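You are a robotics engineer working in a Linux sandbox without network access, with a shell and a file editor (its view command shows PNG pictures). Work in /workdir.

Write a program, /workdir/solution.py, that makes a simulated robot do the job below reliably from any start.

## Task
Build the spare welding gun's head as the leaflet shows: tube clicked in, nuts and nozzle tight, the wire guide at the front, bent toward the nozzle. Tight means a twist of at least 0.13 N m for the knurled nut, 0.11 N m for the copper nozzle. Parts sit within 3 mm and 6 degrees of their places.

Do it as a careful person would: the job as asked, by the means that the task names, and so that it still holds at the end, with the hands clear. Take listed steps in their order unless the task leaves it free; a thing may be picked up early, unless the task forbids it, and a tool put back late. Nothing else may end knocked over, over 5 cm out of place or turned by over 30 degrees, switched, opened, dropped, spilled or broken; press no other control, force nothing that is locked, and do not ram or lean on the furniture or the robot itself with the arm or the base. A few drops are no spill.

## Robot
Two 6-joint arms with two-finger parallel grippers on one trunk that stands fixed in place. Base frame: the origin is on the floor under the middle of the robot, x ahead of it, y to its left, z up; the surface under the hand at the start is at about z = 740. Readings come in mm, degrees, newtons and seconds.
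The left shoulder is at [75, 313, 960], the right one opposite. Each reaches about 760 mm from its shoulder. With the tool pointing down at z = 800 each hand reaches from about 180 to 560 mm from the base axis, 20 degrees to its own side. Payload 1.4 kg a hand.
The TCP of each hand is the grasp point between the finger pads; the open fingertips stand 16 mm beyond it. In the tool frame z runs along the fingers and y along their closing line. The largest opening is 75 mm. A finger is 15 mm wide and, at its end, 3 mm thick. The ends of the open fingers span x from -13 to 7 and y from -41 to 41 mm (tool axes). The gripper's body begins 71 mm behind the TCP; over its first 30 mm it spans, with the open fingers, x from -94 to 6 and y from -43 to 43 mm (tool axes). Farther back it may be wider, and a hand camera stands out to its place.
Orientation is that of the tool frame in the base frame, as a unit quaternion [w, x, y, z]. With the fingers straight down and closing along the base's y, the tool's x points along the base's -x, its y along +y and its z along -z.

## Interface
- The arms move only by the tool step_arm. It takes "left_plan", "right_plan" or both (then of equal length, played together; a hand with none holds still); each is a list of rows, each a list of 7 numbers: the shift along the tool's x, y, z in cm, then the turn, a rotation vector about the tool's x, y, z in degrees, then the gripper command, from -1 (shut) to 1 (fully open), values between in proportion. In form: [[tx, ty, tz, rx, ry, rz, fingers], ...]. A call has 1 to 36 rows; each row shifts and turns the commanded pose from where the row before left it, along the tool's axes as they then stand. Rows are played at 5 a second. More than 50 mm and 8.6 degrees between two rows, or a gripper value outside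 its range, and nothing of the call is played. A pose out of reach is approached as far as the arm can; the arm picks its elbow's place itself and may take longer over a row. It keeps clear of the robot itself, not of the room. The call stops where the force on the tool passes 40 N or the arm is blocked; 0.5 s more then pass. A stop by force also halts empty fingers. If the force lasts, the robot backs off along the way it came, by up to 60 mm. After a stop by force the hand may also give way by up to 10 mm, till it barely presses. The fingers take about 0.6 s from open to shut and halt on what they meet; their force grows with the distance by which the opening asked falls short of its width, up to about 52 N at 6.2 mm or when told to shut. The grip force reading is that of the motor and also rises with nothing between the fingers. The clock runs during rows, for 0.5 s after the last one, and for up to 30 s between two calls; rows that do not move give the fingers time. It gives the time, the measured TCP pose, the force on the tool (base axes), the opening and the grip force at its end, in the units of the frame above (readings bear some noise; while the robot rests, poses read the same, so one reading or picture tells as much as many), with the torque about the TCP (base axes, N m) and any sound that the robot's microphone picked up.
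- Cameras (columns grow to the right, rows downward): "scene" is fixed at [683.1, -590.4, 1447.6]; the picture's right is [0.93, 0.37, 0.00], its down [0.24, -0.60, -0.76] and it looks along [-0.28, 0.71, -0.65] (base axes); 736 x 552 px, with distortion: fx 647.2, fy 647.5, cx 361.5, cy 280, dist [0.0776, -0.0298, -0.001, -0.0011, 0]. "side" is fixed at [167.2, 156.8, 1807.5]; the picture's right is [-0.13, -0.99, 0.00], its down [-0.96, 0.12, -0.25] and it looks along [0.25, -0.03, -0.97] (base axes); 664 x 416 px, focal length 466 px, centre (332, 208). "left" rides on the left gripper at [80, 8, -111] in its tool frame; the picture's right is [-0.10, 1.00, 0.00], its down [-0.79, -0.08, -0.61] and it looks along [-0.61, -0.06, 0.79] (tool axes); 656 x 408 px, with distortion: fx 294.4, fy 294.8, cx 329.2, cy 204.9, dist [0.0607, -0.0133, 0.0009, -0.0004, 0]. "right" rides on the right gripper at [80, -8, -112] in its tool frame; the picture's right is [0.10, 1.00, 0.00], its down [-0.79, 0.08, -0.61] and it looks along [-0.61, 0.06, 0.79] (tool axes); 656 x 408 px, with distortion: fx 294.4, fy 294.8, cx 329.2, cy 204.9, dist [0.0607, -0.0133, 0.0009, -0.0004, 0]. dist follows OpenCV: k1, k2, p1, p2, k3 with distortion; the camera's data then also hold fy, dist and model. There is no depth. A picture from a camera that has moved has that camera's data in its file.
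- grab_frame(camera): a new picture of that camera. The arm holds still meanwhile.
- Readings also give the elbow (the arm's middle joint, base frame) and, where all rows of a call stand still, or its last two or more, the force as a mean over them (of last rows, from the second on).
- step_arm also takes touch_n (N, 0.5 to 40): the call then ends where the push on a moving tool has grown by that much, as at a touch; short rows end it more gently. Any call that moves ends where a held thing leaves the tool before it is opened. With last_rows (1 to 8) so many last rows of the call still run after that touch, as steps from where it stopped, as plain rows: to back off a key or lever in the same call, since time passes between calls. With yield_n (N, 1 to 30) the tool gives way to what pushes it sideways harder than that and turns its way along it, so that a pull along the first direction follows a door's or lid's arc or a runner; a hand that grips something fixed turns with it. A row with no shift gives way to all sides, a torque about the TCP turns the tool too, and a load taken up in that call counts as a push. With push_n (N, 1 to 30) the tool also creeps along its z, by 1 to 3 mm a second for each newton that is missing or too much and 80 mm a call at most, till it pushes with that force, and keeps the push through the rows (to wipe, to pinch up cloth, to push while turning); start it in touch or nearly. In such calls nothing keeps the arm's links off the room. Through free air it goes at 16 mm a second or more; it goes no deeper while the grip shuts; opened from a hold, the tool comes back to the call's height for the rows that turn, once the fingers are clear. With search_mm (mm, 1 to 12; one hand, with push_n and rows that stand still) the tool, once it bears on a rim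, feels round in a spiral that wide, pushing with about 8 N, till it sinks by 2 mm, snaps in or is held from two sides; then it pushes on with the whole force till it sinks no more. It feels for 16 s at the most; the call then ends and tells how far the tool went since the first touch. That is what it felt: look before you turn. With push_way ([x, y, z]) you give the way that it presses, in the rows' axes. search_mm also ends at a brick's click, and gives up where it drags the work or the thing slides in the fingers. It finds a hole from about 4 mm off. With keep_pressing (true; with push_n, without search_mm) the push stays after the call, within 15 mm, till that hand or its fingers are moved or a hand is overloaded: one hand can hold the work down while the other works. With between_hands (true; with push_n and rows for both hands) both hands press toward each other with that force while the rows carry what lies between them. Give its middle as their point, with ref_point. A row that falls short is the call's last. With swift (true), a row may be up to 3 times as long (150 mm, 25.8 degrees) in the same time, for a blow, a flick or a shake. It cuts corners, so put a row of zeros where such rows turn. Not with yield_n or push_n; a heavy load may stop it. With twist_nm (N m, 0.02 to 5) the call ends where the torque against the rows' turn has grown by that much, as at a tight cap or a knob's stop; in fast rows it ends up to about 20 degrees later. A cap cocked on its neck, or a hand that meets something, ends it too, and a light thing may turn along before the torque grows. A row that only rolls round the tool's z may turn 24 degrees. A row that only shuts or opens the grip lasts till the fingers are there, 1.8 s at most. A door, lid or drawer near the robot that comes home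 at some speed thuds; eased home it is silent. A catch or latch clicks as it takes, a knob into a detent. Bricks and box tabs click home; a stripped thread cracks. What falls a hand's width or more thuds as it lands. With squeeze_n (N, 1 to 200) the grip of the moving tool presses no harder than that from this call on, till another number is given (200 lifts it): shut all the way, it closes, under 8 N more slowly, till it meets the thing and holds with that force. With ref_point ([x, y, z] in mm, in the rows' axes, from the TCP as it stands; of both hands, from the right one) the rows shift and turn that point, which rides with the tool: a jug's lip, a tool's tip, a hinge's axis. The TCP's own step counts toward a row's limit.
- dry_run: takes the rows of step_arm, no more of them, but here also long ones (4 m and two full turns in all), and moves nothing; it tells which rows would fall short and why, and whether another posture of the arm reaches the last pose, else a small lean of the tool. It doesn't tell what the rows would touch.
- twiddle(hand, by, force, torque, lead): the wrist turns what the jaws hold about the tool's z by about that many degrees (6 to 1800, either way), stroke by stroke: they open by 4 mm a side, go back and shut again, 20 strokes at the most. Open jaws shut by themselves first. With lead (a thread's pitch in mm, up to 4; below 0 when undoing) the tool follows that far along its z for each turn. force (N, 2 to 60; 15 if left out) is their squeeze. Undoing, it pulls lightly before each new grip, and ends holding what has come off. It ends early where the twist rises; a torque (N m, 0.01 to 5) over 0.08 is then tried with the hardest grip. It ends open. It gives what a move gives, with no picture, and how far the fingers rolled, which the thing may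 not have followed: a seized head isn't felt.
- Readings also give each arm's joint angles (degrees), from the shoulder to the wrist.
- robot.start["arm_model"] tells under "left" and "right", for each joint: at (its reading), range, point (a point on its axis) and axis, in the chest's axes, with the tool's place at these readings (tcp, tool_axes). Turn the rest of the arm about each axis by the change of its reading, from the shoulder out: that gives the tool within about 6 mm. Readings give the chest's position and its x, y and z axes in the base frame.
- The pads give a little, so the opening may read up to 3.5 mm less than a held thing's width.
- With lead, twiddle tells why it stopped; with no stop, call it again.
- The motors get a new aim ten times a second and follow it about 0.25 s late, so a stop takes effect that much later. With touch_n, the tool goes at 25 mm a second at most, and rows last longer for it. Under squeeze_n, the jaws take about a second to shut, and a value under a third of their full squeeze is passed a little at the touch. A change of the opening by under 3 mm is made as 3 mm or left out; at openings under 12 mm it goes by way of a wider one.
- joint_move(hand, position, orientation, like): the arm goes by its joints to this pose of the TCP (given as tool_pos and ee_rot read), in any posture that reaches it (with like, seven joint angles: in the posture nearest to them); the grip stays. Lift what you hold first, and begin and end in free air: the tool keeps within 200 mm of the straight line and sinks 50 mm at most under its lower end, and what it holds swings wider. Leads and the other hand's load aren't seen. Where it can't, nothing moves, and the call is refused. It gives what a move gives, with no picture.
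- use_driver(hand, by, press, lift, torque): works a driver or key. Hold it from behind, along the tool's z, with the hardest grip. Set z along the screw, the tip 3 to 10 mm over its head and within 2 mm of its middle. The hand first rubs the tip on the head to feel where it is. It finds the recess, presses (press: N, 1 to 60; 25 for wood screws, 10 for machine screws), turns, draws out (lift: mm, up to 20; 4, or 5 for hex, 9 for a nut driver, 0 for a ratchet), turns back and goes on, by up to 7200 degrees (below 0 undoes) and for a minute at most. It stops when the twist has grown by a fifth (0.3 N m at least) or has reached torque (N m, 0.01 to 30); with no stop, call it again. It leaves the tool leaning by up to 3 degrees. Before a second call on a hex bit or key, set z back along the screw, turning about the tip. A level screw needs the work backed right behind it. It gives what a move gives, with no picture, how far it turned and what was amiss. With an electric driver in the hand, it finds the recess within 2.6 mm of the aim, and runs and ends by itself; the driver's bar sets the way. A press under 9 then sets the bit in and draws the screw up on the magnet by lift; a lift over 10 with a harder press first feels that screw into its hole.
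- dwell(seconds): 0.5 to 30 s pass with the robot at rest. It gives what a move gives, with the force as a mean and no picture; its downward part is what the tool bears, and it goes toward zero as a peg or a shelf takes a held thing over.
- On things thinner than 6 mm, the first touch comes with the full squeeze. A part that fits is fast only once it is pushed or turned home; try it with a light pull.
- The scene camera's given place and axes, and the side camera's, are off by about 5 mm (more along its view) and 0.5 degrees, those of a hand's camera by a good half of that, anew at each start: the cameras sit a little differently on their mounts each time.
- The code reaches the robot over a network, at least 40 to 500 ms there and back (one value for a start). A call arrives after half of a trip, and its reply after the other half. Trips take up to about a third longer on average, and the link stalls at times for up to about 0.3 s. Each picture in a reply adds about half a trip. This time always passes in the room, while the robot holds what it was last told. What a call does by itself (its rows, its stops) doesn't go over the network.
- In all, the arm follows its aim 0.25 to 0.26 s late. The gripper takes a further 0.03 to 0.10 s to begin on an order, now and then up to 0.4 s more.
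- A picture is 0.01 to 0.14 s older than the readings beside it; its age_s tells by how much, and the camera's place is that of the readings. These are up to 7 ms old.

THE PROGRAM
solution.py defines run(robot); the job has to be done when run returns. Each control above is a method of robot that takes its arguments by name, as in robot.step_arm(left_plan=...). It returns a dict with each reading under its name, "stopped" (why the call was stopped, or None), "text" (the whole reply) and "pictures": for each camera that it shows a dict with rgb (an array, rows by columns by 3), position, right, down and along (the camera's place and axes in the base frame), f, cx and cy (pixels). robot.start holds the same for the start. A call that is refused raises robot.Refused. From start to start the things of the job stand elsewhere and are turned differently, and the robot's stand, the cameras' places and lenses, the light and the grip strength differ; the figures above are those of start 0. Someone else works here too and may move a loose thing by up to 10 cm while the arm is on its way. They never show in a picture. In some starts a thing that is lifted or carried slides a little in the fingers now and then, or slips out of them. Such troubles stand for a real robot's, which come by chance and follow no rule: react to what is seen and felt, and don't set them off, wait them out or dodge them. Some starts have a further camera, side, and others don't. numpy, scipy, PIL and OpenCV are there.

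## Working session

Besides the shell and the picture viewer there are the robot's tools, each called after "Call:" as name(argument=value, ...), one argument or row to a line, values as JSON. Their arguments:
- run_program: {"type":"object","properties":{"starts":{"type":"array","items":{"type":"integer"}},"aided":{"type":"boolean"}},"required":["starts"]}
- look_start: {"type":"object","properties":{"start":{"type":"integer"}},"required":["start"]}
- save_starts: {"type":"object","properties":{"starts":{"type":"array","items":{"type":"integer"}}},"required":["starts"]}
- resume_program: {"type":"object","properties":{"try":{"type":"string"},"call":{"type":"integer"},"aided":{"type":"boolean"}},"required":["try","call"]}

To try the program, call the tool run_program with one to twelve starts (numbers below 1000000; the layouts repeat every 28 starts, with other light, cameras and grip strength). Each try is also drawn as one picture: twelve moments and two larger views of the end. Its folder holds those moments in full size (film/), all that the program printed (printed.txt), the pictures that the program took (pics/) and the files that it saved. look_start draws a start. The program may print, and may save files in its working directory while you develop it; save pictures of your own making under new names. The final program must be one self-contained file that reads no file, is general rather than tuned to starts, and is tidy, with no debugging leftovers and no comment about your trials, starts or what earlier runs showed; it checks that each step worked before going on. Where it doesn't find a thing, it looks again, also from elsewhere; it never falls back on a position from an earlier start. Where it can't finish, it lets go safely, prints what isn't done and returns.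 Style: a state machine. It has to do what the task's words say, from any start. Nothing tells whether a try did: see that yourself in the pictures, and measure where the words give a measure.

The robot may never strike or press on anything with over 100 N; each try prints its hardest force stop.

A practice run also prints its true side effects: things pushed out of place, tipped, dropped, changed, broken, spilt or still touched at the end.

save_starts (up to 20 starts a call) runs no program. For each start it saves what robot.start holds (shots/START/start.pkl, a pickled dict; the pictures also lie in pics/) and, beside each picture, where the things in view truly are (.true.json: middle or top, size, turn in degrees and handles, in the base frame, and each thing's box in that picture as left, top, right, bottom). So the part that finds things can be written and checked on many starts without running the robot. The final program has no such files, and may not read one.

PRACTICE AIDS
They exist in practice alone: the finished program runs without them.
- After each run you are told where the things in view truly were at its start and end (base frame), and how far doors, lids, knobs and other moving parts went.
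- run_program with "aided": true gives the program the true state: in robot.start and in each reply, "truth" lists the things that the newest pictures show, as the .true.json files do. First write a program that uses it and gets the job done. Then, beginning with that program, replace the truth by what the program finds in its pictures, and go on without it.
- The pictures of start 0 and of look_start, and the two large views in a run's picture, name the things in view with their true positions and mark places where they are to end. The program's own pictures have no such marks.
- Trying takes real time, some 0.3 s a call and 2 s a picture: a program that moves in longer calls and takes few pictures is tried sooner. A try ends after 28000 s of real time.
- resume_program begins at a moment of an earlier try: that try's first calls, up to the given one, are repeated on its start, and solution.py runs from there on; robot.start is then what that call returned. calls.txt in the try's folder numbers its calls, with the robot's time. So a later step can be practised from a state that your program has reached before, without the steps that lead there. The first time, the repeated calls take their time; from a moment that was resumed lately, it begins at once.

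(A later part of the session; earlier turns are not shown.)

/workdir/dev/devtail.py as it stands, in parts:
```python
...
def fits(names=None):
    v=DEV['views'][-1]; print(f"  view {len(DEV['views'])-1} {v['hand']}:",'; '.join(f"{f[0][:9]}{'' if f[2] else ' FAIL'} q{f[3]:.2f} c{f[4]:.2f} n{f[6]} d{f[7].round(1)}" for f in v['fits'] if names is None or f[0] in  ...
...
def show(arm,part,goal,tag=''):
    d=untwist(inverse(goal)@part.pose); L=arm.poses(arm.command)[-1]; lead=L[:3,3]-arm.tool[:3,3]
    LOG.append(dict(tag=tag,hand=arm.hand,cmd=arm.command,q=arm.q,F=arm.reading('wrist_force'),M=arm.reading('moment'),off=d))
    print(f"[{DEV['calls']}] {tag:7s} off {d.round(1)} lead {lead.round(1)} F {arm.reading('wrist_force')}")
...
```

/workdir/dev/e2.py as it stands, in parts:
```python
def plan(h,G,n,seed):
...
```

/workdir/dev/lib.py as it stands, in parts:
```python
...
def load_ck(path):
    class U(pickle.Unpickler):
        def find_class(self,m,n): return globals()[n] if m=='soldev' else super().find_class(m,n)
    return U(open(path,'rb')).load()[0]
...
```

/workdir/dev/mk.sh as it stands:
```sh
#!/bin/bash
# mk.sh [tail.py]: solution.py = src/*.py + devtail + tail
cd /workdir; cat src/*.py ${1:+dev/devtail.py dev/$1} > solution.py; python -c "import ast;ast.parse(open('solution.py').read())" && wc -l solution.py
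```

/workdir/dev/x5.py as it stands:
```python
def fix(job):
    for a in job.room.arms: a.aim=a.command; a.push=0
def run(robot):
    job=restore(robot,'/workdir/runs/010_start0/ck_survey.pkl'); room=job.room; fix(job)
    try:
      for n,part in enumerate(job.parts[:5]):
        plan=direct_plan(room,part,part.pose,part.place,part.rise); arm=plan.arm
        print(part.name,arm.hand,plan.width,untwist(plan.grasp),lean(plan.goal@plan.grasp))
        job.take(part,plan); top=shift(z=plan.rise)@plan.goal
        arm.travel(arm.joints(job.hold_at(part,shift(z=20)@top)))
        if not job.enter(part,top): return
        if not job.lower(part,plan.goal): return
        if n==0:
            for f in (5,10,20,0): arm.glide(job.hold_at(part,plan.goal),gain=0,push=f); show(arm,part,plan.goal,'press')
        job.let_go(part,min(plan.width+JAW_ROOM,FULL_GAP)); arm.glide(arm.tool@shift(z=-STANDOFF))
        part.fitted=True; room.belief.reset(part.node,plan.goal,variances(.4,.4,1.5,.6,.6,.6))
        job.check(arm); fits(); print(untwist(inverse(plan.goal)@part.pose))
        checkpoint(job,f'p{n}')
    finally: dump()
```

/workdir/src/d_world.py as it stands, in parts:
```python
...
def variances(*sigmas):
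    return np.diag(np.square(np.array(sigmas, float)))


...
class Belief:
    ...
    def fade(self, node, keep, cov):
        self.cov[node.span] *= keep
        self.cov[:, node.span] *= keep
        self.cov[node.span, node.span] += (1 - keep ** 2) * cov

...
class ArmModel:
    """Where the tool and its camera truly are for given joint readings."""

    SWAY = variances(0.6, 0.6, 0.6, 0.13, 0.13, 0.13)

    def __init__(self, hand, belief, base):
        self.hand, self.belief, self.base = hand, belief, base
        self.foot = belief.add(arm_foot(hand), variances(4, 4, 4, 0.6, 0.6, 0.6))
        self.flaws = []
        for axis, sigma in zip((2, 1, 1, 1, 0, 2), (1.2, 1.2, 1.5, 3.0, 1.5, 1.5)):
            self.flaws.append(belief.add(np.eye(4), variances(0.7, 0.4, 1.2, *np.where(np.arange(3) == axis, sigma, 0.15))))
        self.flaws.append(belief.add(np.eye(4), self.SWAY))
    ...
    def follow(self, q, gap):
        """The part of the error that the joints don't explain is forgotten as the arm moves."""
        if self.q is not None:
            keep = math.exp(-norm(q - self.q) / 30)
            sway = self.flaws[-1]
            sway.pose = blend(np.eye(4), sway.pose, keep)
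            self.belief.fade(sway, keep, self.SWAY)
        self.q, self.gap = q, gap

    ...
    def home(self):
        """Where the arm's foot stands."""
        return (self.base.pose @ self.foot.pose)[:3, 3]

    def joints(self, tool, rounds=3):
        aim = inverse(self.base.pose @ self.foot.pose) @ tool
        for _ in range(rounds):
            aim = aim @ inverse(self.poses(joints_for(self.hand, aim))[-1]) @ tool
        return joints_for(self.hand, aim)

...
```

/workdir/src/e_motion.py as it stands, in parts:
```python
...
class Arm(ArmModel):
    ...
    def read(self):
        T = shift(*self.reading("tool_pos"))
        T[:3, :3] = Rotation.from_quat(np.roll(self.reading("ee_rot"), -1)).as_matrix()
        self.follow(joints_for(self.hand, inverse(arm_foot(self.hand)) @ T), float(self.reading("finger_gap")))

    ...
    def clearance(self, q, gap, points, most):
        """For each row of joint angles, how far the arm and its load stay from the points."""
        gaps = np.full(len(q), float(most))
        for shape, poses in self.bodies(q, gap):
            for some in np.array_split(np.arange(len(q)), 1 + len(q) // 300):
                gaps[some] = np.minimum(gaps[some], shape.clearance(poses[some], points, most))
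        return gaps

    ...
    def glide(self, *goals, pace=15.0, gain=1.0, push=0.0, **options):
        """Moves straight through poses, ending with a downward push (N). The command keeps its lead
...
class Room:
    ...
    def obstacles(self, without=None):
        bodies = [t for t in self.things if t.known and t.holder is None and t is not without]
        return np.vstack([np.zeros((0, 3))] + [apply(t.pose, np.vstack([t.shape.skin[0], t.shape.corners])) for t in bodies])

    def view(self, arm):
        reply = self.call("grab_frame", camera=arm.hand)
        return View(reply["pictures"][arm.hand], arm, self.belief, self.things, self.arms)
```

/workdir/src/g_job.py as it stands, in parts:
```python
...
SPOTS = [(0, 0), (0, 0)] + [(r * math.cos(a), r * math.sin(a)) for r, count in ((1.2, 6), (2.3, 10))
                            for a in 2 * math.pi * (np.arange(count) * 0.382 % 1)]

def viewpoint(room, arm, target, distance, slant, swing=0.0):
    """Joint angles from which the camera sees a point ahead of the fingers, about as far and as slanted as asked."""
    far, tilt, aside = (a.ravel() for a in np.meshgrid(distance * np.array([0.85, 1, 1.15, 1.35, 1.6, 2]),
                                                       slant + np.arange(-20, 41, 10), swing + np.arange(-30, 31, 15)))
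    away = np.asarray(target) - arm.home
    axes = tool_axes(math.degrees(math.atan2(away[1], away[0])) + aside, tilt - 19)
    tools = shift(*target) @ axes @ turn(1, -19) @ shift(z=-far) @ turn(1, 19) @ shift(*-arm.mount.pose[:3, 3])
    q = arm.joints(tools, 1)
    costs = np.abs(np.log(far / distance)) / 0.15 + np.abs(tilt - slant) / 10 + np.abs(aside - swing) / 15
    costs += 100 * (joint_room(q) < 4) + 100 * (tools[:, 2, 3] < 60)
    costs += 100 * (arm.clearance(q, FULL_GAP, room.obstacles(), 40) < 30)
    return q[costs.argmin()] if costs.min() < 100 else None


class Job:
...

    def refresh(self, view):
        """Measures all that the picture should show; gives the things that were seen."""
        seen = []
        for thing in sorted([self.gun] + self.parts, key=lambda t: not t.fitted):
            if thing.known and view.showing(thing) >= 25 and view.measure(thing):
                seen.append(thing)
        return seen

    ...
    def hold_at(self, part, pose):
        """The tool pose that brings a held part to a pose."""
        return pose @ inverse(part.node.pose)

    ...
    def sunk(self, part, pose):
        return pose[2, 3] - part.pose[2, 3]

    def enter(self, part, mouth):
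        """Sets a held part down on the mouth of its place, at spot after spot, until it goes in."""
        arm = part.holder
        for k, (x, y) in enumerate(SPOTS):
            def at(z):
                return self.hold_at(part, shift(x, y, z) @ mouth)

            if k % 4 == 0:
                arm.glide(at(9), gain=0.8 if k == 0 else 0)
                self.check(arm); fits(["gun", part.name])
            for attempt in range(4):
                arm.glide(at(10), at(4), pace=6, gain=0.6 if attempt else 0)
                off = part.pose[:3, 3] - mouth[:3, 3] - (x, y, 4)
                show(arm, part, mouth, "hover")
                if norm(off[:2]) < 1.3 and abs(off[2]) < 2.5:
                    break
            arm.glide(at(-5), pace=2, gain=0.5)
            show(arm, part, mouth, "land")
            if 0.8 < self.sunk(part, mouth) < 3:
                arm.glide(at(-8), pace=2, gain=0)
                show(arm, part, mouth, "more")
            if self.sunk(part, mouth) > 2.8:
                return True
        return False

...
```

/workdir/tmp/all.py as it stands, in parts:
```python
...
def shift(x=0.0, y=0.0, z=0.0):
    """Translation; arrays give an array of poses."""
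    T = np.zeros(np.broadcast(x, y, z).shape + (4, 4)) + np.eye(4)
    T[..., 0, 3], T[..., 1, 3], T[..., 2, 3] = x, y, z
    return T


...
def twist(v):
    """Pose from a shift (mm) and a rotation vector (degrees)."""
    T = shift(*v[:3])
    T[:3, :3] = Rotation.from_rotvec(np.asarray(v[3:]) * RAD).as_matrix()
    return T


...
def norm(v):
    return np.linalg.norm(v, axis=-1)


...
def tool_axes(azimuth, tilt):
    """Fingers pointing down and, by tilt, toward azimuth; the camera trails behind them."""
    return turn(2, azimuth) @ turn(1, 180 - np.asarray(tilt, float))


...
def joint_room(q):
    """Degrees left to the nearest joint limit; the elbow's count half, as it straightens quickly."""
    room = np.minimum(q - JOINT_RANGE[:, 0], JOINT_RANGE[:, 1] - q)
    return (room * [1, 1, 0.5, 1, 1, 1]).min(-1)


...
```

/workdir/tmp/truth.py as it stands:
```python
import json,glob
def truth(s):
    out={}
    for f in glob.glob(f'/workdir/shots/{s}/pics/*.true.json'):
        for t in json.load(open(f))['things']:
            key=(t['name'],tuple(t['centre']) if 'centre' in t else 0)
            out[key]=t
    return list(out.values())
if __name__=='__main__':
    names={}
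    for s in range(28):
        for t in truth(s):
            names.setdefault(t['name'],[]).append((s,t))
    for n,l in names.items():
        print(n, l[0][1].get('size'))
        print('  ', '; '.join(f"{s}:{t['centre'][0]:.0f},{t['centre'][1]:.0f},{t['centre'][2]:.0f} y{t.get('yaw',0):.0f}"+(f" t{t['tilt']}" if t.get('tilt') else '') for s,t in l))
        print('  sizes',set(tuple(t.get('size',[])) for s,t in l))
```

```bash
cd /workdir; python - <<'E'
s=open('src/d_world.py').read()
s=s.replace('''            self.belief.fade(sway, keep, self.SWAY)
''','''            self.belief.fade(sway, min(keep, 0.8) if norm(q - self.q) > 0.3 else keep, self.SWAY)
''')
s=s.replace('''"""The part of the error that the joints don't explain is forgotten as the arm moves."""''','''"""The part of the error that the joints don't explain, such as their play, changes as the arm moves."""''')
s=s.replace("SWAY = variances(0.6, 0.6, 0.6,","SWAY = variances(0.7, 0.9, 0.7,")
open('src/d_world.py','w').write(s)
s=open('src/g_job.py').read()
s=s.replace('''    def refresh(self, view):
        """Measures all that the picture should show; gives the things that were seen."""
        seen = []
        for thing in sorted([self.gun] + self.parts, key=lambda t: not t.fitted):''','''    def refresh(self, view, things=None):
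        """Measures all that the picture should show; gives the things that were seen."""
        seen = []
        for thing in sorted(things or [self.gun] + self.parts, key=lambda t: not t.fitted):''')
a=s.index('    def enter(')
s=s[:a]+'''    def sight(self, arm, part):
        """Measures the head as it is so far, and one part."""
        return self.refresh(self.room.view(arm), [t for t in [self.gun] + self.parts if t.fitted or t is part])

    def enter(self, part, mouth):
        """Sets a held part down on the mouth of its place, at spot after spot, until it goes in.
        It comes from the same side each time, which takes up the play of the joints."""
        arm, gain = part.holder, 0.8
        away = mouth[:2, 3] - arm.home[:2]
        side = np.array([-away[1], away[0]]) / norm(away)

        def at(spot, z):
            return self.hold_at(part, shift(*spot, z) @ mouth)

        for spot in np.array(SPOTS):
            for _ in range(4):
                arm.glide(at(spot, 10), at(spot + 7 * side, 10), at(spot, 8), at(spot, 4), pace=6, gain=gain)
                self.sight(arm, part); fits(["gun", part.name])
                off, gain = part.pose[:3, 3] - mouth[:3, 3] - (*spot, 4), 0.7
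                show(arm, part, mouth, "hover")
                if norm(off[:2]) < 0.9 and abs(off[2]) < 2.5:
                    break
            gain = 0.0
            arm.glide(at(spot, -5), pace=2, gain=0.4)
            show(arm, part, mouth, "land")
            if 0.8 < self.sunk(part, mouth) < 3:
                arm.glide(at(spot, -8), pace=2, gain=0)
                show(arm, part, mouth, "more")
            if self.sunk(part, mouth) > 2.8:
                return True
        return False

    def lower(self, part, goal, ledge):
        """Slides a part that has entered down to its place; false if it sticks. Down to the height
        of a ledge it leans into a corner of its holes, which keeps its lower rim off the ledge."""
        arm, gain = part.holder, 0.0
        corners = sorted(DIAGONALS, key=lambda d: d @ (arm.home[:2] - goal[:2, 3]))
        tries = [(corners[k], tilt) for tilt in (2.0, 1.2, 3.0) for k in (0, 1, 0, 2)]
        corner, tilt = tries.pop(0)
        leaning = -self.sunk(part, goal) > ledge - 3

        def at(z):
            pose = shift(z=z) @ goal
            lean_over = twist([*2.5 * corner, 0, -tilt * corner[1], tilt * corner[0], 0])
            return self.hold_at(part, shift(*pose[:3, 3]) @ lean_over @ shift(*-pose[:3, 3]) @ pose if leaning else pose)

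        while True:
            left = -self.sunk(part, goal)
            aim = max(left - 11, -4)
            arm.glide(at(left), at(aim), pace=4, gain=gain)
            show(arm, part, goal, "down")
            left, gain = -self.sunk(part, goal), 0.0 if leaning else 0.5
            if left < 1.8:
                return True
            leaning = left > ledge - 3
            if left - aim > 5:
                if not tries:
                    return False
                (corner, tilt), leaning, gain = tries.pop(0), True, 0.0
                arm.glide(at(left + 7), pace=8, gain=0)
'''
s=s.replace('''

def viewpoint(''','''
DIAGONALS = [np.array([x, y]) / math.sqrt(2) for x in (-1, 1) for y in (-1, 1)]


def viewpoint(''',1).replace("% 1)]\n\nDIAG","% 1)]\nDIAG")
open('src/g_job.py','w').write(s)
s=open('dev/x5.py').read()
s=s.replace("job.lower(part,plan.goal)","job.lower(part,plan.goal,139-plan.goal[2,3])")
open('dev/x5.py','w').write(s)
E
dev/mk.sh x5.py
```

```text
1495 solution.py
```

Call:
resume_program(
  try="010_start0",
  call=27,
)

```text
start 0: the program ran to its end; ended at 273 s after 145 calls; force stops 0; side effects: none; picture: runs/022_start0/film.png
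truly, at the start (base frame, mm): collimator lens middle [354.0, 302.0, 746.0], turned 110.0 degrees; focus lens middle [538.0, 261.0, 746.0], turned 149.0 degrees; seal frame middle [503.0, 400.0, 744.0], turned 180.0 degrees; cover glass middle [614.0, 359.0, 746.0], turned 39.0 degrees; front plate middle [368.0, 173.0, 752.0], turned -41.0 degrees; guide arm middle [563.0, 161.0, 746.0], turned 60.0 degrees; wire guide middle [561.0, -182.0, 800.0], turned -90.0 degrees; knurled nut middle [448.0, 187.0, 750.0], turned -75.0 degrees; knurled nut middle [378.0, 87.0, 750.0], turned 177.0 degrees; scale tube middle [483.0, -182.0, 783.0], turned -90.0 degrees; copper nozzle middle [397.0, -244.0, 749.0], turned 171.0 degrees; blue work t-shirt middle [496.0, -558.0, 777.0], its own corners (two of the hem, then the upper outer ends) [[398.0, -598.0, 742.0], [491.0, -525.0, 743.0], [405.0, -445.0, 741.0], [448.0, -615.0, 741.0]], the middle of its top edge [603.0, -456.0, 742.0], 14% lying open
truly, at the end (base frame, mm): collimator lens middle [498.0, 68.0, 828.0], turned 90.0 degrees; focus lens middle [498.0, 68.0, 840.0], turned 90.0 degrees; seal frame middle [498.0, 68.0, 850.0], turned 90.0 degrees; cover glass middle [498.0, 68.0, 861.0], turned -90.0 degrees; front plate middle [498.0, 68.0, 879.0], turned -90.0 degrees; guide arm middle [563.0, 161.0, 746.0], turned 60.0 degrees; wire guide middle [561.0, -182.0, 800.0], turned -90.0 degrees; knurled nut middle [448.0, 187.0, 750.0], turned -75.0 degrees; knurled nut middle [378.0, 87.0, 750.0], turned 177.0 degrees; scale tube middle [483.0, -182.0, 783.0], turned -90.0 degrees; copper nozzle middle [397.0, -244.0, 749.0], turned 171.0 degrees; gun leaflet middle [785.0, 16.0, 873.0], turned -83.0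 degrees; blue work t-shirt middle [496.0, -558.0, 777.0], its own corners (two of the hem, then the upper outer ends) [[398.0, -598.0, 742.0], [491.0, -525.0, 743.0], [405.0, -445.0, 741.0], [448.0, -615.0, 741.0]], the middle of its top edge [603.0, -456.0, 742.0], 14% lying open
F [0.2 0.3 0.2]
[139] down    off [ 0.4  0.  16.6 -2.   2.1 -0. ] lead [3.3 3.5 0.7] F [0.3 0.3 0.1]
[140] down    off [-0.  -0.3  4.7  0.2  0.5 -0. ] lead [1.8 2.3 4.6] F [ 4.7 -1.8 -0.3]
[141] down    off [-0.1 -0.2  0.2  0.3  0.4 -0.1] lead [ 1.8  2.5 -0.1] F [ 2.6 -0.6  1.8]
  view 17 left: gun q0.85 c0.45 n88 d[-0.8  0.7  0. ]; collimato q0.88 c0.85 n34 d[-0.3 -0.1  0.3]; focus len q0.89 c0.82 n34 d[ 0.  0. -0.]; seal fram q0.88 c0.59 n32 d[-0.1  0.   0.1]; cover gla q0.88 c0.74 n112 d[ 0.1 -0.5 -0.4]; knurled n q0.84 c0.51 n55 d[ 0.2 -0.  -0. ]; scale tub q0.72 c0.19 n69 d[-0.   0.2 -1. ]; copper no q0.60 c0.87 n49 d[0.3 0.4 1.4]; wire guid q0.73 c0.88 n54 d[-0.  -0.2  0. ]
[ 0.02 -0.48 -0.2  -0.1  -0.25 -0.03]
== checkpoint p3 call 144 t=233.7 real=196
front plate left 40 [ -9.73   0.    18.86   0.   150.     0.  ] 150.0
  view 19 left: gun q0.82 c0.64 n42 d[ 1.2 -0.2  0.4]; front pla q0.84 c0.67 n134 d[ 0.  -0.3  0.2]
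[155] hover   off [-0.1  1.1  4.2 -0.6  0.1 -0.3] lead [1.6 1.9 1.5] F [ 2.1  0.2 -0.5]
  view 20 left: gun q0.87 c0.57 n42 d[0.7 0.  0.3]; front pla q0.83 c0.68 n134 d[-0. -0.  0.]
[157] hover   off [-0.6 -0.1  0.6 -0.6 -0.1 -0.1] lead [2.2 2.1 4.7] F [ 3.4 -1.4  0.4]
  view 21 left: gun q0.83 c0.61 n44 d[-0.3  0.  -0.1]; front pla q0.85 c0.67 n134 d[-0. -0.  0.]
[159] hover   off [-0.2 -0.   2.8 -0.2 -0.2  0.1] lead [2.5 2.2 5.1] F [ 4.7 -1.4 -0.8]
[160] land    off [ 0.7 -0.  -1.6 -0.1 -0.3  0. ] lead [1.8 2.2 1. ] F [3.1 0.4 1.1]
[161] more    off [ 0.5 -0.2 -6.6  0.1 -0.3  0. ] lead [2.  2.5 2.9] F [ 2.4 -0.6 -0.5]
[162] down    off [-0.1  0.1 11.4 -1.3  1.5  0.2] lead [ 4.4  4.  -3.7] F [-8.9  2.6 -0.1]
[164] down    off [ 0.5  0.6 11.3 -1.1 -1.3 -0.2] lead [ 0.1  3.6 -4.6] F [ 5.5 -2.1  1.6]
[166] down    off [ 1.1  0.  13.4 -1.4  1.4 -0.1] lead [ 3.1  3.9 -0.8] F [ 0.5  0.2 -0.8]
[168] down    off [ 1.1 -0.9  7.6  1.6  1.8 -0.1] lead [3.  1.5 4.5] F [ 2.  -1.  -0.3]
[169] down    off [-0.1 -0.3  0.7  0.6  0.6  0. ] lead [2.3 2.9 0.1] F [1.3 1.1 0.5]
  view 22 left: gun q0.86 c0.55 n53 d[-1.2  0.9 -0.4]; collimato q0.89 c0.84 n34 d[-0.2  0.   0.1]; focus len q0.88 c0.79 n34 d[-0.1 -0.   0.2]; seal fram q0.88 c0.59 n32 d[-0.  0. -0.]; cover gla q0.89 c0.43 n34 d[0.  0.  0.1]; front pla q0.81 c0.77 n144 d[ 0.1 -0.2 -0.6]; scale tub FAIL q0.69 c0.16 n75 d[0. 0. 0.]; copper no q0.57 c0.87 n51 d[0.3 0.5 1.3]; wire guid q0.77 c0.86 n66 d[-0.1  0.  -0.2]
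[ 0.15 -0.24 -0.63  0.21 -0.19  0.05]
== checkpoint p4 call 172 t=273.1 real=243
```

```bash
cd /workdir; head -60 runs/022_start0/printed.txt | cut -c1-170
```

```text
collimator lens left 40 [ -9.73   0.    18.86   0.   150.     0.  ] 150.0
  view 1 left: gun q0.85 c0.69 n157 d[ 2.8 -0.7  0.6]; collimato q0.84 c0.87 n122 d[ 0.6 -0.4  0. ]
[41] hover   off [-0.9  1.5  2.5 -0.7  0.   0.2] lead [1.9 0.7 1. ] F [-1.4  0.8 -0.1]
  view 2 left: gun q0.84 c0.71 n153 d[0.4 0.8 0.2]; collimato q0.84 c0.87 n122 d[ 0. -0. -0.]
[43] hover   off [-0.   0.5  0.5 -0.4  0.2  0.3] lead [ 2.  -0.1  4. ] F [ 7.4 -3.2  1. ]
  view 3 left: gun q0.83 c0.69 n153 d[-0.2 -0.2 -0.2]; collimato q0.84 c0.87 n122 d[ 0. -0. -0.]
[45] hover   off [ 0.2 -0.5  2.1 -0.1  0.2  0. ] lead [1.9 1.  5. ] F [ 1.6  0.  -0.7]
[46] land    off [-0.2 -0.4 -2.8  0.1  0.   0.1] lead [2.3 1.  1.6] F [ 2.6 -0.5  0.7]
[47] more    off [ 0.3 -0.4 -6.4  0.3 -0.   0. ] lead [1.7 1.1 2.2] F [1.7 0.  0. ]
[48] down    off [ 0.3 -0.1 53.2 -1.4  1.5  0.3] lead [ 3.6  2.5 -0.8] F [0.  1.3 0.3]
[49] down    off [-1.8  0.1 40.7  0.1  0.7  0.1] lead [3.7 0.5 5.3] F [ 6.8 -2.8 -0.4]
[50] down    off [ 0.2 -0.6 30.6  0.4  0.4  0.1] lead [2.6 1.3 3.6] F [ 7.6 -1.9 -0.3]
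[51] down    off [-0.6  0.2 24.3  0.4 -0.   0.2] lead [ 3.4  1.  -0.6] F [ 0.4 -0.3 -0.2]
[52] down    off [-0.4  0.1 15.1  0.4 -0.   0.2] lead [ 3.6  1.1 -0.1] F [-0.3 -1.2  0.8]
[53] down    off [0.1 0.1 5.4 0.  0.1 0.1] lead [ 3.2  1.  -0.4] F [-0.1  0.   0.3]
[54] down    off [ 0.6  0.3  0.3 -0.1 -0.2  0. ] lead [ 2.8  0.7 -4.1] F [ 1.5 -0.1  3.5]
[55] press   off [ 0.2 -0.7 -0.9 -0.1 -0.1  0. ] lead [ -5.   -9.1 -17.9] F [-5.7  1.9  5.1]
[56] press   off [ 0.3 -1.3 -1.9 -0.3 -0.  -0.2] lead [-13.5 -20.2 -34.9] F [-0.8  1.6  9.4]
[57] press   off [-1.4 -2.  -4.7 -0.7  0.3 -0. ] lead [-29.7 -44.9 -64.8] F [-0.3  0.1 19.2]
[58] press   off [ 0.8 -0.7  0.7 -0.1 -0.3 -0.2] lead [ 2.6  1.7 -0.5] F [-0.6  0.3 -0.9]
  view 4 left: gun q0.83 c0.35 n139 d[-1.2  0.8  0.6]; collimato q0.88 c0.88 n105 d[-0.6 -0.1  0.6]; knurled n q0.81 c0.45 n80 d[-0.7 -0.1  0.6]; scale tub q0.61 c0.60 n2
[-0.04 -0.04 -0.02 -0.05  0.17  0.02]
== checkpoint p0 call 61 t=97.0 real=50
focus lens left 40 [ -9.73   0.    18.86   0.   150.     0.  ] 150.0
  view 6 left: gun q0.87 c0.53 n80 d[ 1.4 -0.7  0.3]; focus len q0.87 c0.81 n120 d[ 0.7 -0.4  0.4]
[71] hover   off [-0.9 -0.   3.7 -1.   0.2  0.3] lead [ 2.   0.1 -1. ] F [-0.1  0.9  0.7]
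[72] land    off [-0.  -0.6 -9.2 -0.6  0.1  0.1] lead [2.  0.2 3.2] F [3.  0.7 1.1]
[73] down    off [ 0.  -0.5 31.6 -2.   1.4  0.3] lead [3.7 1.9 1. ] F [-7.8  2.2 -1.2]
[74] down    off [-0.9 -0.2 15.8 -0.2  0.5  0.2] lead [ 2.7 -0.2  3.7] F [ 1.7 -1.2 -0.7]
[75] down    off [-0.5 -0.4  6.3 -0.   0.4  0. ] lead [ 2.7  0.1 -0.2] F [ 0.7 -0.5 -1.1]
[76] down    off [-0.2 -0.4  0.1 -0.   0.4  0. ] lead [ 2.6  0.3 -3.6] F [-0.1 -0.2  2.2]
  view 7 left: gun q0.83 c0.38 n121 d[-1.4  0.8 -0.1]; collimato q0.86 c0.86 n34 d[-0.4  0.   0.6]; focus len q0.88 c0.82 n103 d[-0.1 -0.5 -0.2]; knurled n q0.83 c0.45 n7
[-0.18 -0.42 -0.23 -0.1  -0.14  0.02]
== checkpoint p1 call 79 t=127.6 real=84
seal frame left 40 [ -7.35   0.    18.85   0.   160.     0.  ] 160.0
  view 9 left: gun q0.87 c0.46 n86 d[0.9 0.2 0.4]; seal fram q0.70 c0.93 n117 d[ 0.7 -0.2  0.1]
[90] hover   off [ 0.4  0.5  1.8 -0.4  0.1 -0.1] lead [0.6 0.7 2.1] F [ 6.1 -1.7  0.6]
[91] land    off [ 0.8  1.7 -0.5  0.1 -0.2 -0.1] lead [ 0.6 -0.5 -3.4] F [ 5.7 -1.5  5.5]
  view 10 left: gun q0.85 c0.50 n90 d[-0.2 -0.4  0.1]; seal fram q0.67 c0.94 n117 d[ 0.1 -0.  -0. ]
[93] hover   off [ 1.1  1.   5.4 -0.1 -0.3  0. ] lead [ 0.2  0.5 -0.4] F [ 3.7 -0.5  0.6]
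  view 11 left: gun q0.86 c0.42 n90 d[-0.2  0.1  0. ]; seal fram q0.67 c0.92 n117 d[0. 0. 0.]
[95] hover   off [-0.2 -0.5  1.6 -0.3 -0.1  0. ] lead [1.  0.9 2.6] F [-0.1 -0.4 -0.5]
[96] land    off [ 0.1  0.  -5.7 -0.1 -0.1 -0. ] lead [0.8 0.7 1.8] F [ 1.8 -1.3  0.4]
[97] down    off [ 0.1 -0.  27.2 -1.6  1.4  0.2] lead [ 2.5  2.5 -0.9] F [ 3.8 -1.   0.7]
[98] down    off [-0.5 -0.5 13.1 -0.1  0.6 -0.1] lead [1.2 1.1 4.1] F [ 0.4 -0.2 -1. ]
[99] down    off [-0.3 -0.3  4.1  0.   0.4  0. ] lead [1.2 1.3 0.5] F [ 2.5 -1.3  0.7]
[100] down    off [-0.6  0.   0.2  0.3  0.2  0.1] lead [ 1.6  1.2 -2.6] F [1.6 0.3 1.4]
  view 12 left: gun q0.85 c0.43 n120 d[-1.4  1.  -0.2]; collimato q0.89 c0.81 n34 d[-0.3 -0.   0.1]; focus len q0.88 c0.74 n34 d[-0.1  0.1  0.2]; seal fram q0.77 c0.94 n1
[-0.06 -0.27 -0.15  0.01  0.08  0.23]
== checkpoint p2 call 103 t=165.0 real=124
cover glass left 40 [ -9.73   0.    18.86   0.   150.    -0.  ] 150.0
  view 14 left: gun q0.85 c0.59 n54 d[ 1.2 -0.5  0.3]; cover gla q0.83 c0.78 n121 d[ 1.7 -0.3  0.1]
[113] hover   off [ 0.4  1.4  4.4 -0.5  0.1  0.1] lead [2.5 0.9 0.1] F [ 0.3 -0.4 -0.1]
  view 15 left: gun q0.88 c0.58 n53 d[0.3 0.2 0.3]; cover gla q0.84 c0.74 n121 d[ 0.1 -0.  -0. ]
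[115] hover   off [ 0.4 -0.9 -2.  -0.4  0.1 -0.1] lead [1.7 1.8 5.8] F [ 2.9 -0.3 -0.3]
  view 16 left: gun q0.85 c0.59 n54 d[-0.3  0.1 -0.2]; cover gla q0.84 c0.76 n122 d[ 0. -0. -0.]
[117] hover   off [ 0.7 -0.1  5.3 -0.2 -0.  -0.2] lead [1.6 1.6 3.3] F [ 0.7  0.4 -0.5]
[118] land    off [ 0.8 -0.7 -3.5 -0.  -0.1 -0.1] lead [1.2 2.4 2.4] F [ 5.4 -0.8 -0.2]
[119] down    off [ 0.8 -0.1 23.8 -1.2  1.4 -0. ] lead [ 3.   3.6 -1.5] F [0.8 0.7 0.5]
[121] down    off [-0.9  1.1 24.  -1.1 -1.2  0. ] lead [ 1.   2.5 -3.1] F [ 3.8 -0.8  2.7]
```

```bash
cd /workdir; cat > dev/n1.py <<'E'
exec(open('/workdir/dev/lib.py').read())
job=load_ck('/workdir/runs/022_start0/ck_p4.pkl'); room=job.room
for part in job.parts[5:7]:
  print(part.pose[:3,3])
  others=room.obstacles(part)
  for arm in room.arms:
    for tilt in (10,20,30,40,50,60,75,90):
      for depth in (4,8,11):
        az=np.arange(-90,271,10); tools=part.place@shift(z=15)@tool_axes(az,tilt)@shift(x=2,z=-depth)
        q=arm.joints(tools,2); cl=arm.clearance(q,28,others,9); r=np.minimum(joint_room(q),joint_room(arm.joints(shift(z=12)@tools,2)))
        if depth==8 or tilt==30: print(arm.hand,tilt,depth,''.join(' ' if a<3 else str(int(max(c,0))) for a,c in zip(r,cl)))
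E
python dev/n1.py
```

```text
[ -19.17 -120.08   -0.11]
left 10 8      0135553100000000000145          
left 20 8       1444431000000000002            
left 30 4        111110000000000000            
left 30 8        333331000000000001            
left 30 11        555553111100000001            
left 40 8        333331000000000001            
left 50 8        33323111000000000             
left 60 8         3333211000000000             
left 75 8            4200000000                
left 90 8            41      00                
right 10 8                                      
right 20 8                                      
right 30 4                      0001            
right 30 8                      0002            
right 30 11                     00002            
right 40 8                   0000001333         
right 50 8                  000000002333        
right 60 8                 0000000001232        
right 75 8                  000000000141        
right 90 8                   0000000000         
[-119.38  -50.09   -0.06]
left 10 8                                      
left 20 8         444420000000000              
left 30 4        1110110000000000              
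left 30 8        3333310000000000              
left 30 11        4555410000000001              
left 40 8        3222310000000000              
left 50 8        2333200000000000              
left 60 8        0232100000000000              
left 75 8           10000000000                
left 90 8            00    000                 
right 10 8                                      
right 20 8                                      
right 30 4                  00000000011         
right 30 8                  00000001433         
right 30 11                  00000113555         
right 40 8                 0000000013333        
right 50 8                00000000013233        
right 60 8                000000000233333       
right 75 8                  00000002444         
right 90 8                   000000131          
```

```bash
cd /workdir; ls; ls src dev runs; wc -l src/*.py; cat src/a_geometry.py
```

```text
dev
pics
runs
shots
solution.py
src
start0
tmp
dev:
a1.py
a2.py
a3.py
base.py
c1.py
c2.py
c3.py
c4.py
c5.py
c6.py
c7.py
devtail.py
e1.py
e2.py
e3.py
f1.py
f2.py
geo.py
k1.py
k2.py
k3.py
k4.py
kinfit.py
l1.py
l2.py
l3.py
lib.py
mk.sh
n1.py
show.py
t1.py
vis0.py
w1.py
w2.py
w3.py
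x1.py
x2.py
x3.py
x4.py
x5.py
x6.py
x7.py

runs:
003_start2
004_start0
005_start0
006_start14
007_start14
008_start14
009_start0
009_start14
010_start0
010_start14
011_start0
012_start0
013_start0
014_start0
015_start0
016_start0
017_start0
018_start0
019_start0
020_start0
021_start0
022_start0

src:
a_geometry.py
b_shapes.py
c_vision.py
d_world.py
e_motion.py
f_parts.py
g_job.py
  153 src/a_geometry.py
  323 src/b_shapes.py
  166 src/c_vision.py
  284 src/d_world.py
  186 src/e_motion.py
   90 src/f_parts.py
  212 src/g_job.py
 1414 total
"""Builds the welding gun's head as its leaflet shows.

Everything is planned in the gun's frame: origin on the table under the head, x toward the grip,
y toward the back, z up (mm, degrees). The hand cameras are matched to edge models of the gun and
of the parts; each match also refines a model of the arms' errors. A state machine (class Job)
takes the parts one by one through finding, picking, fitting, fastening and checking.
"""
import math

import cv2
import numpy as np
from scipy.spatial import ConvexHull
from scipy.spatial.transform import Rotation

# ---------------------------------------------------------------------------------------------
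# Poses and arm kinematics
# ---------------------------------------------------------------------------------------------

RAD = math.pi / 180
EX, EY, EZ = np.eye(3)
HANDS = ("left", "right")
SIDE = {"left": 1, "right": -1}
OTHER = {"left": "right", "right": "left"}
JOINT_RANGE = np.array([[-148, 173], [-88, 118], [24, 175], [-88, 88], [20, 160], [-118, 118]], float)
SHOULDER = np.array([60.0, 300.0, 960.0])
UPPER_ARM, FOREARM, WRIST_LINK = 264.0, np.array([-60.0, 0.0, 245.0]), 74.0
WRIST_TO_TCP = np.array([44.0, 0.0, 166.3])
FULL_GAP = 75.0


def shift(x=0.0, y=0.0, z=0.0):
    """Translation; arrays give an array of poses."""
    T = np.zeros(np.broadcast(x, y, z).shape + (4, 4)) + np.eye(4)
    T[..., 0, 3], T[..., 1, 3], T[..., 2, 3] = x, y, z
    return T


def turn(axis, degrees):
    """Rotation about axis 0, 1 or 2; an array of angles gives an array of poses."""
    a = np.asarray(degrees, float) * RAD
    i, j = (axis + 1) % 3, (axis + 2) % 3
    T = np.zeros(a.shape + (4, 4))
    T[..., 3, 3] = T[..., axis, axis] = 1
    T[..., i, i] = T[..., j, j] = np.cos(a)
    T[..., j, i] = np.sin(a)
    T[..., i, j] = -T[..., j, i]
    return T


def inverse(T):
    out = np.zeros(T.shape)
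    Rt = np.swapaxes(T[..., :3, :3], -1, -2)
    out[..., :3, :3] = Rt
    out[..., :3, 3] = -(Rt @ T[..., :3, 3:])[..., 0]
    out[..., 3, 3] = 1
    return out


def apply(T, points):
    points = np.asarray(points)
    if points.ndim == 1:
        return T[..., :3, :3] @ points + T[..., :3, 3]
    return points @ np.swapaxes(T[..., :3, :3], -1, -2) + T[..., None, :3, 3]


def twist(v):
    """Pose from a shift (mm) and a rotation vector (degrees)."""
    T = shift(*v[:3])
    T[:3, :3] = Rotation.from_rotvec(np.asarray(v[3:]) * RAD).as_matrix()
    return T


def untwist(T):
    return np.r_[T[:3, 3], Rotation.from_matrix(T[:3, :3]).as_rotvec() / RAD]


def adjoint(T):
    """Carries a small twist from the frame T into its parent's."""
    A = np.zeros((6, 6))
    A[:3, :3] = A[3:, 3:] = T[:3, :3]
    A[:3, 3:] = np.cross(T[:3, 3], T[:3, :3].T).T * RAD
    return A


def blend(A, B, share):
    return A @ twist(untwist(inverse(A) @ B) * share)


def norm(v):
    return np.linalg.norm(v, axis=-1)


def lean(T):
    """Angle between a pose's z axis and the vertical."""
    return math.degrees(math.acos(np.clip(T[2, 2], -1, 1)))


def heading(T):
    return math.degrees(math.atan2(T[1, 0] - T[0, 1], T[0, 0] + T[1, 1]))


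def tool_axes(azimuth, tilt):
    """Fingers pointing down and, by tilt, toward azimuth; the camera trails behind them."""
    return turn(2, azimuth) @ turn(1, 180 - np.asarray(tilt, float))


def arm_foot(hand):
    return shift(*(SHOULDER * [1, SIDE[hand], 1]))


def camera_mount(hand):
    right, along = np.array([-0.097 * SIDE[hand], 0.9953, 0]), np.array([-0.6085, -0.0593 * SIDE[hand], 0.7913])
    T = shift(80, 7.8 * SIDE[hand], -111.4)
    T[:3, :3] = Rotation.from_matrix(np.c_[right, np.cross(along, right), along]).as_matrix()
    return T


def links(hand, q, flaws=(np.eye(4),) * 7):
    """Poses after each of the six joints, and of the TCP, in the arm's own frame."""
    s = SIDE[hand]
    steps = (turn(2, -s * q[..., 0]), shift(x=20) @ turn(1, q[..., 1]), shift(z=UPPER_ARM) @ turn(1, q[..., 2]),
             shift(*FOREARM) @ turn(1, q[..., 3]), shift(z=WRIST_LINK) @ turn(0, s * (90 - q[..., 4])),
             turn(2, -s * q[..., 5]), shift(*WRIST_TO_TCP))
    poses = [np.eye(4)]
    for step, flaw in zip(steps, flaws):
        poses.append(poses[-1] @ step @ flaw)
    return poses[1:]


def joints_for(hand, T):
    """Joint angles for TCP poses in the arm's own frame; out of reach the elbow comes out straight."""
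    s = SIDE[hand]
    W = apply(T, -WRIST_TO_TCP)
    swing = np.arctan2(W[..., 1], W[..., 0]) / RAD
    R = turn(2, -swing) @ T
    yaw = np.arccos(np.clip(-s * R[..., 1, 2], -1, 1)) / RAD
    pitch = np.arctan2(R[..., 0, 2], R[..., 2, 2]) / RAD % 360
    U = inverse(turn(1, pitch) @ turn(0, -s * (yaw - 90))) @ R
    roll = -s * np.arctan2(U[..., 1, 0], U[..., 0, 0]) / RAD
    out = np.hypot(W[..., 0], W[..., 1]) - 20 - WRIST_LINK * np.sin(pitch * RAD)
    up = W[..., 2] - WRIST_LINK * np.cos(pitch * RAD)
    a, b = UPPER_ARM, norm(FOREARM)
    bend = np.arccos(np.clip((out ** 2 + up ** 2 - a * a - b * b) / (2 * a * b), -1, 1))
    shoulder = (np.arctan2(out, up) - np.arctan2(b * np.sin(bend), a + b * np.cos(bend))) / RAD
    elbow = (bend - math.atan2(FOREARM[0], FOREARM[2])) / RAD
    return np.stack([-s * swing, shoulder, elbow, pitch - shoulder - elbow, yaw, roll], -1)


def joint_room(q):
    """Degrees left to the nearest joint limit; the elbow's count half, as it straightens quickly."""
    room = np.minimum(q - JOINT_RANGE[:, 0], JOINT_RANGE[:, 1] - q)
    return (room * [1, 1, 0.5, 1, 1, 1]).min(-1)
```

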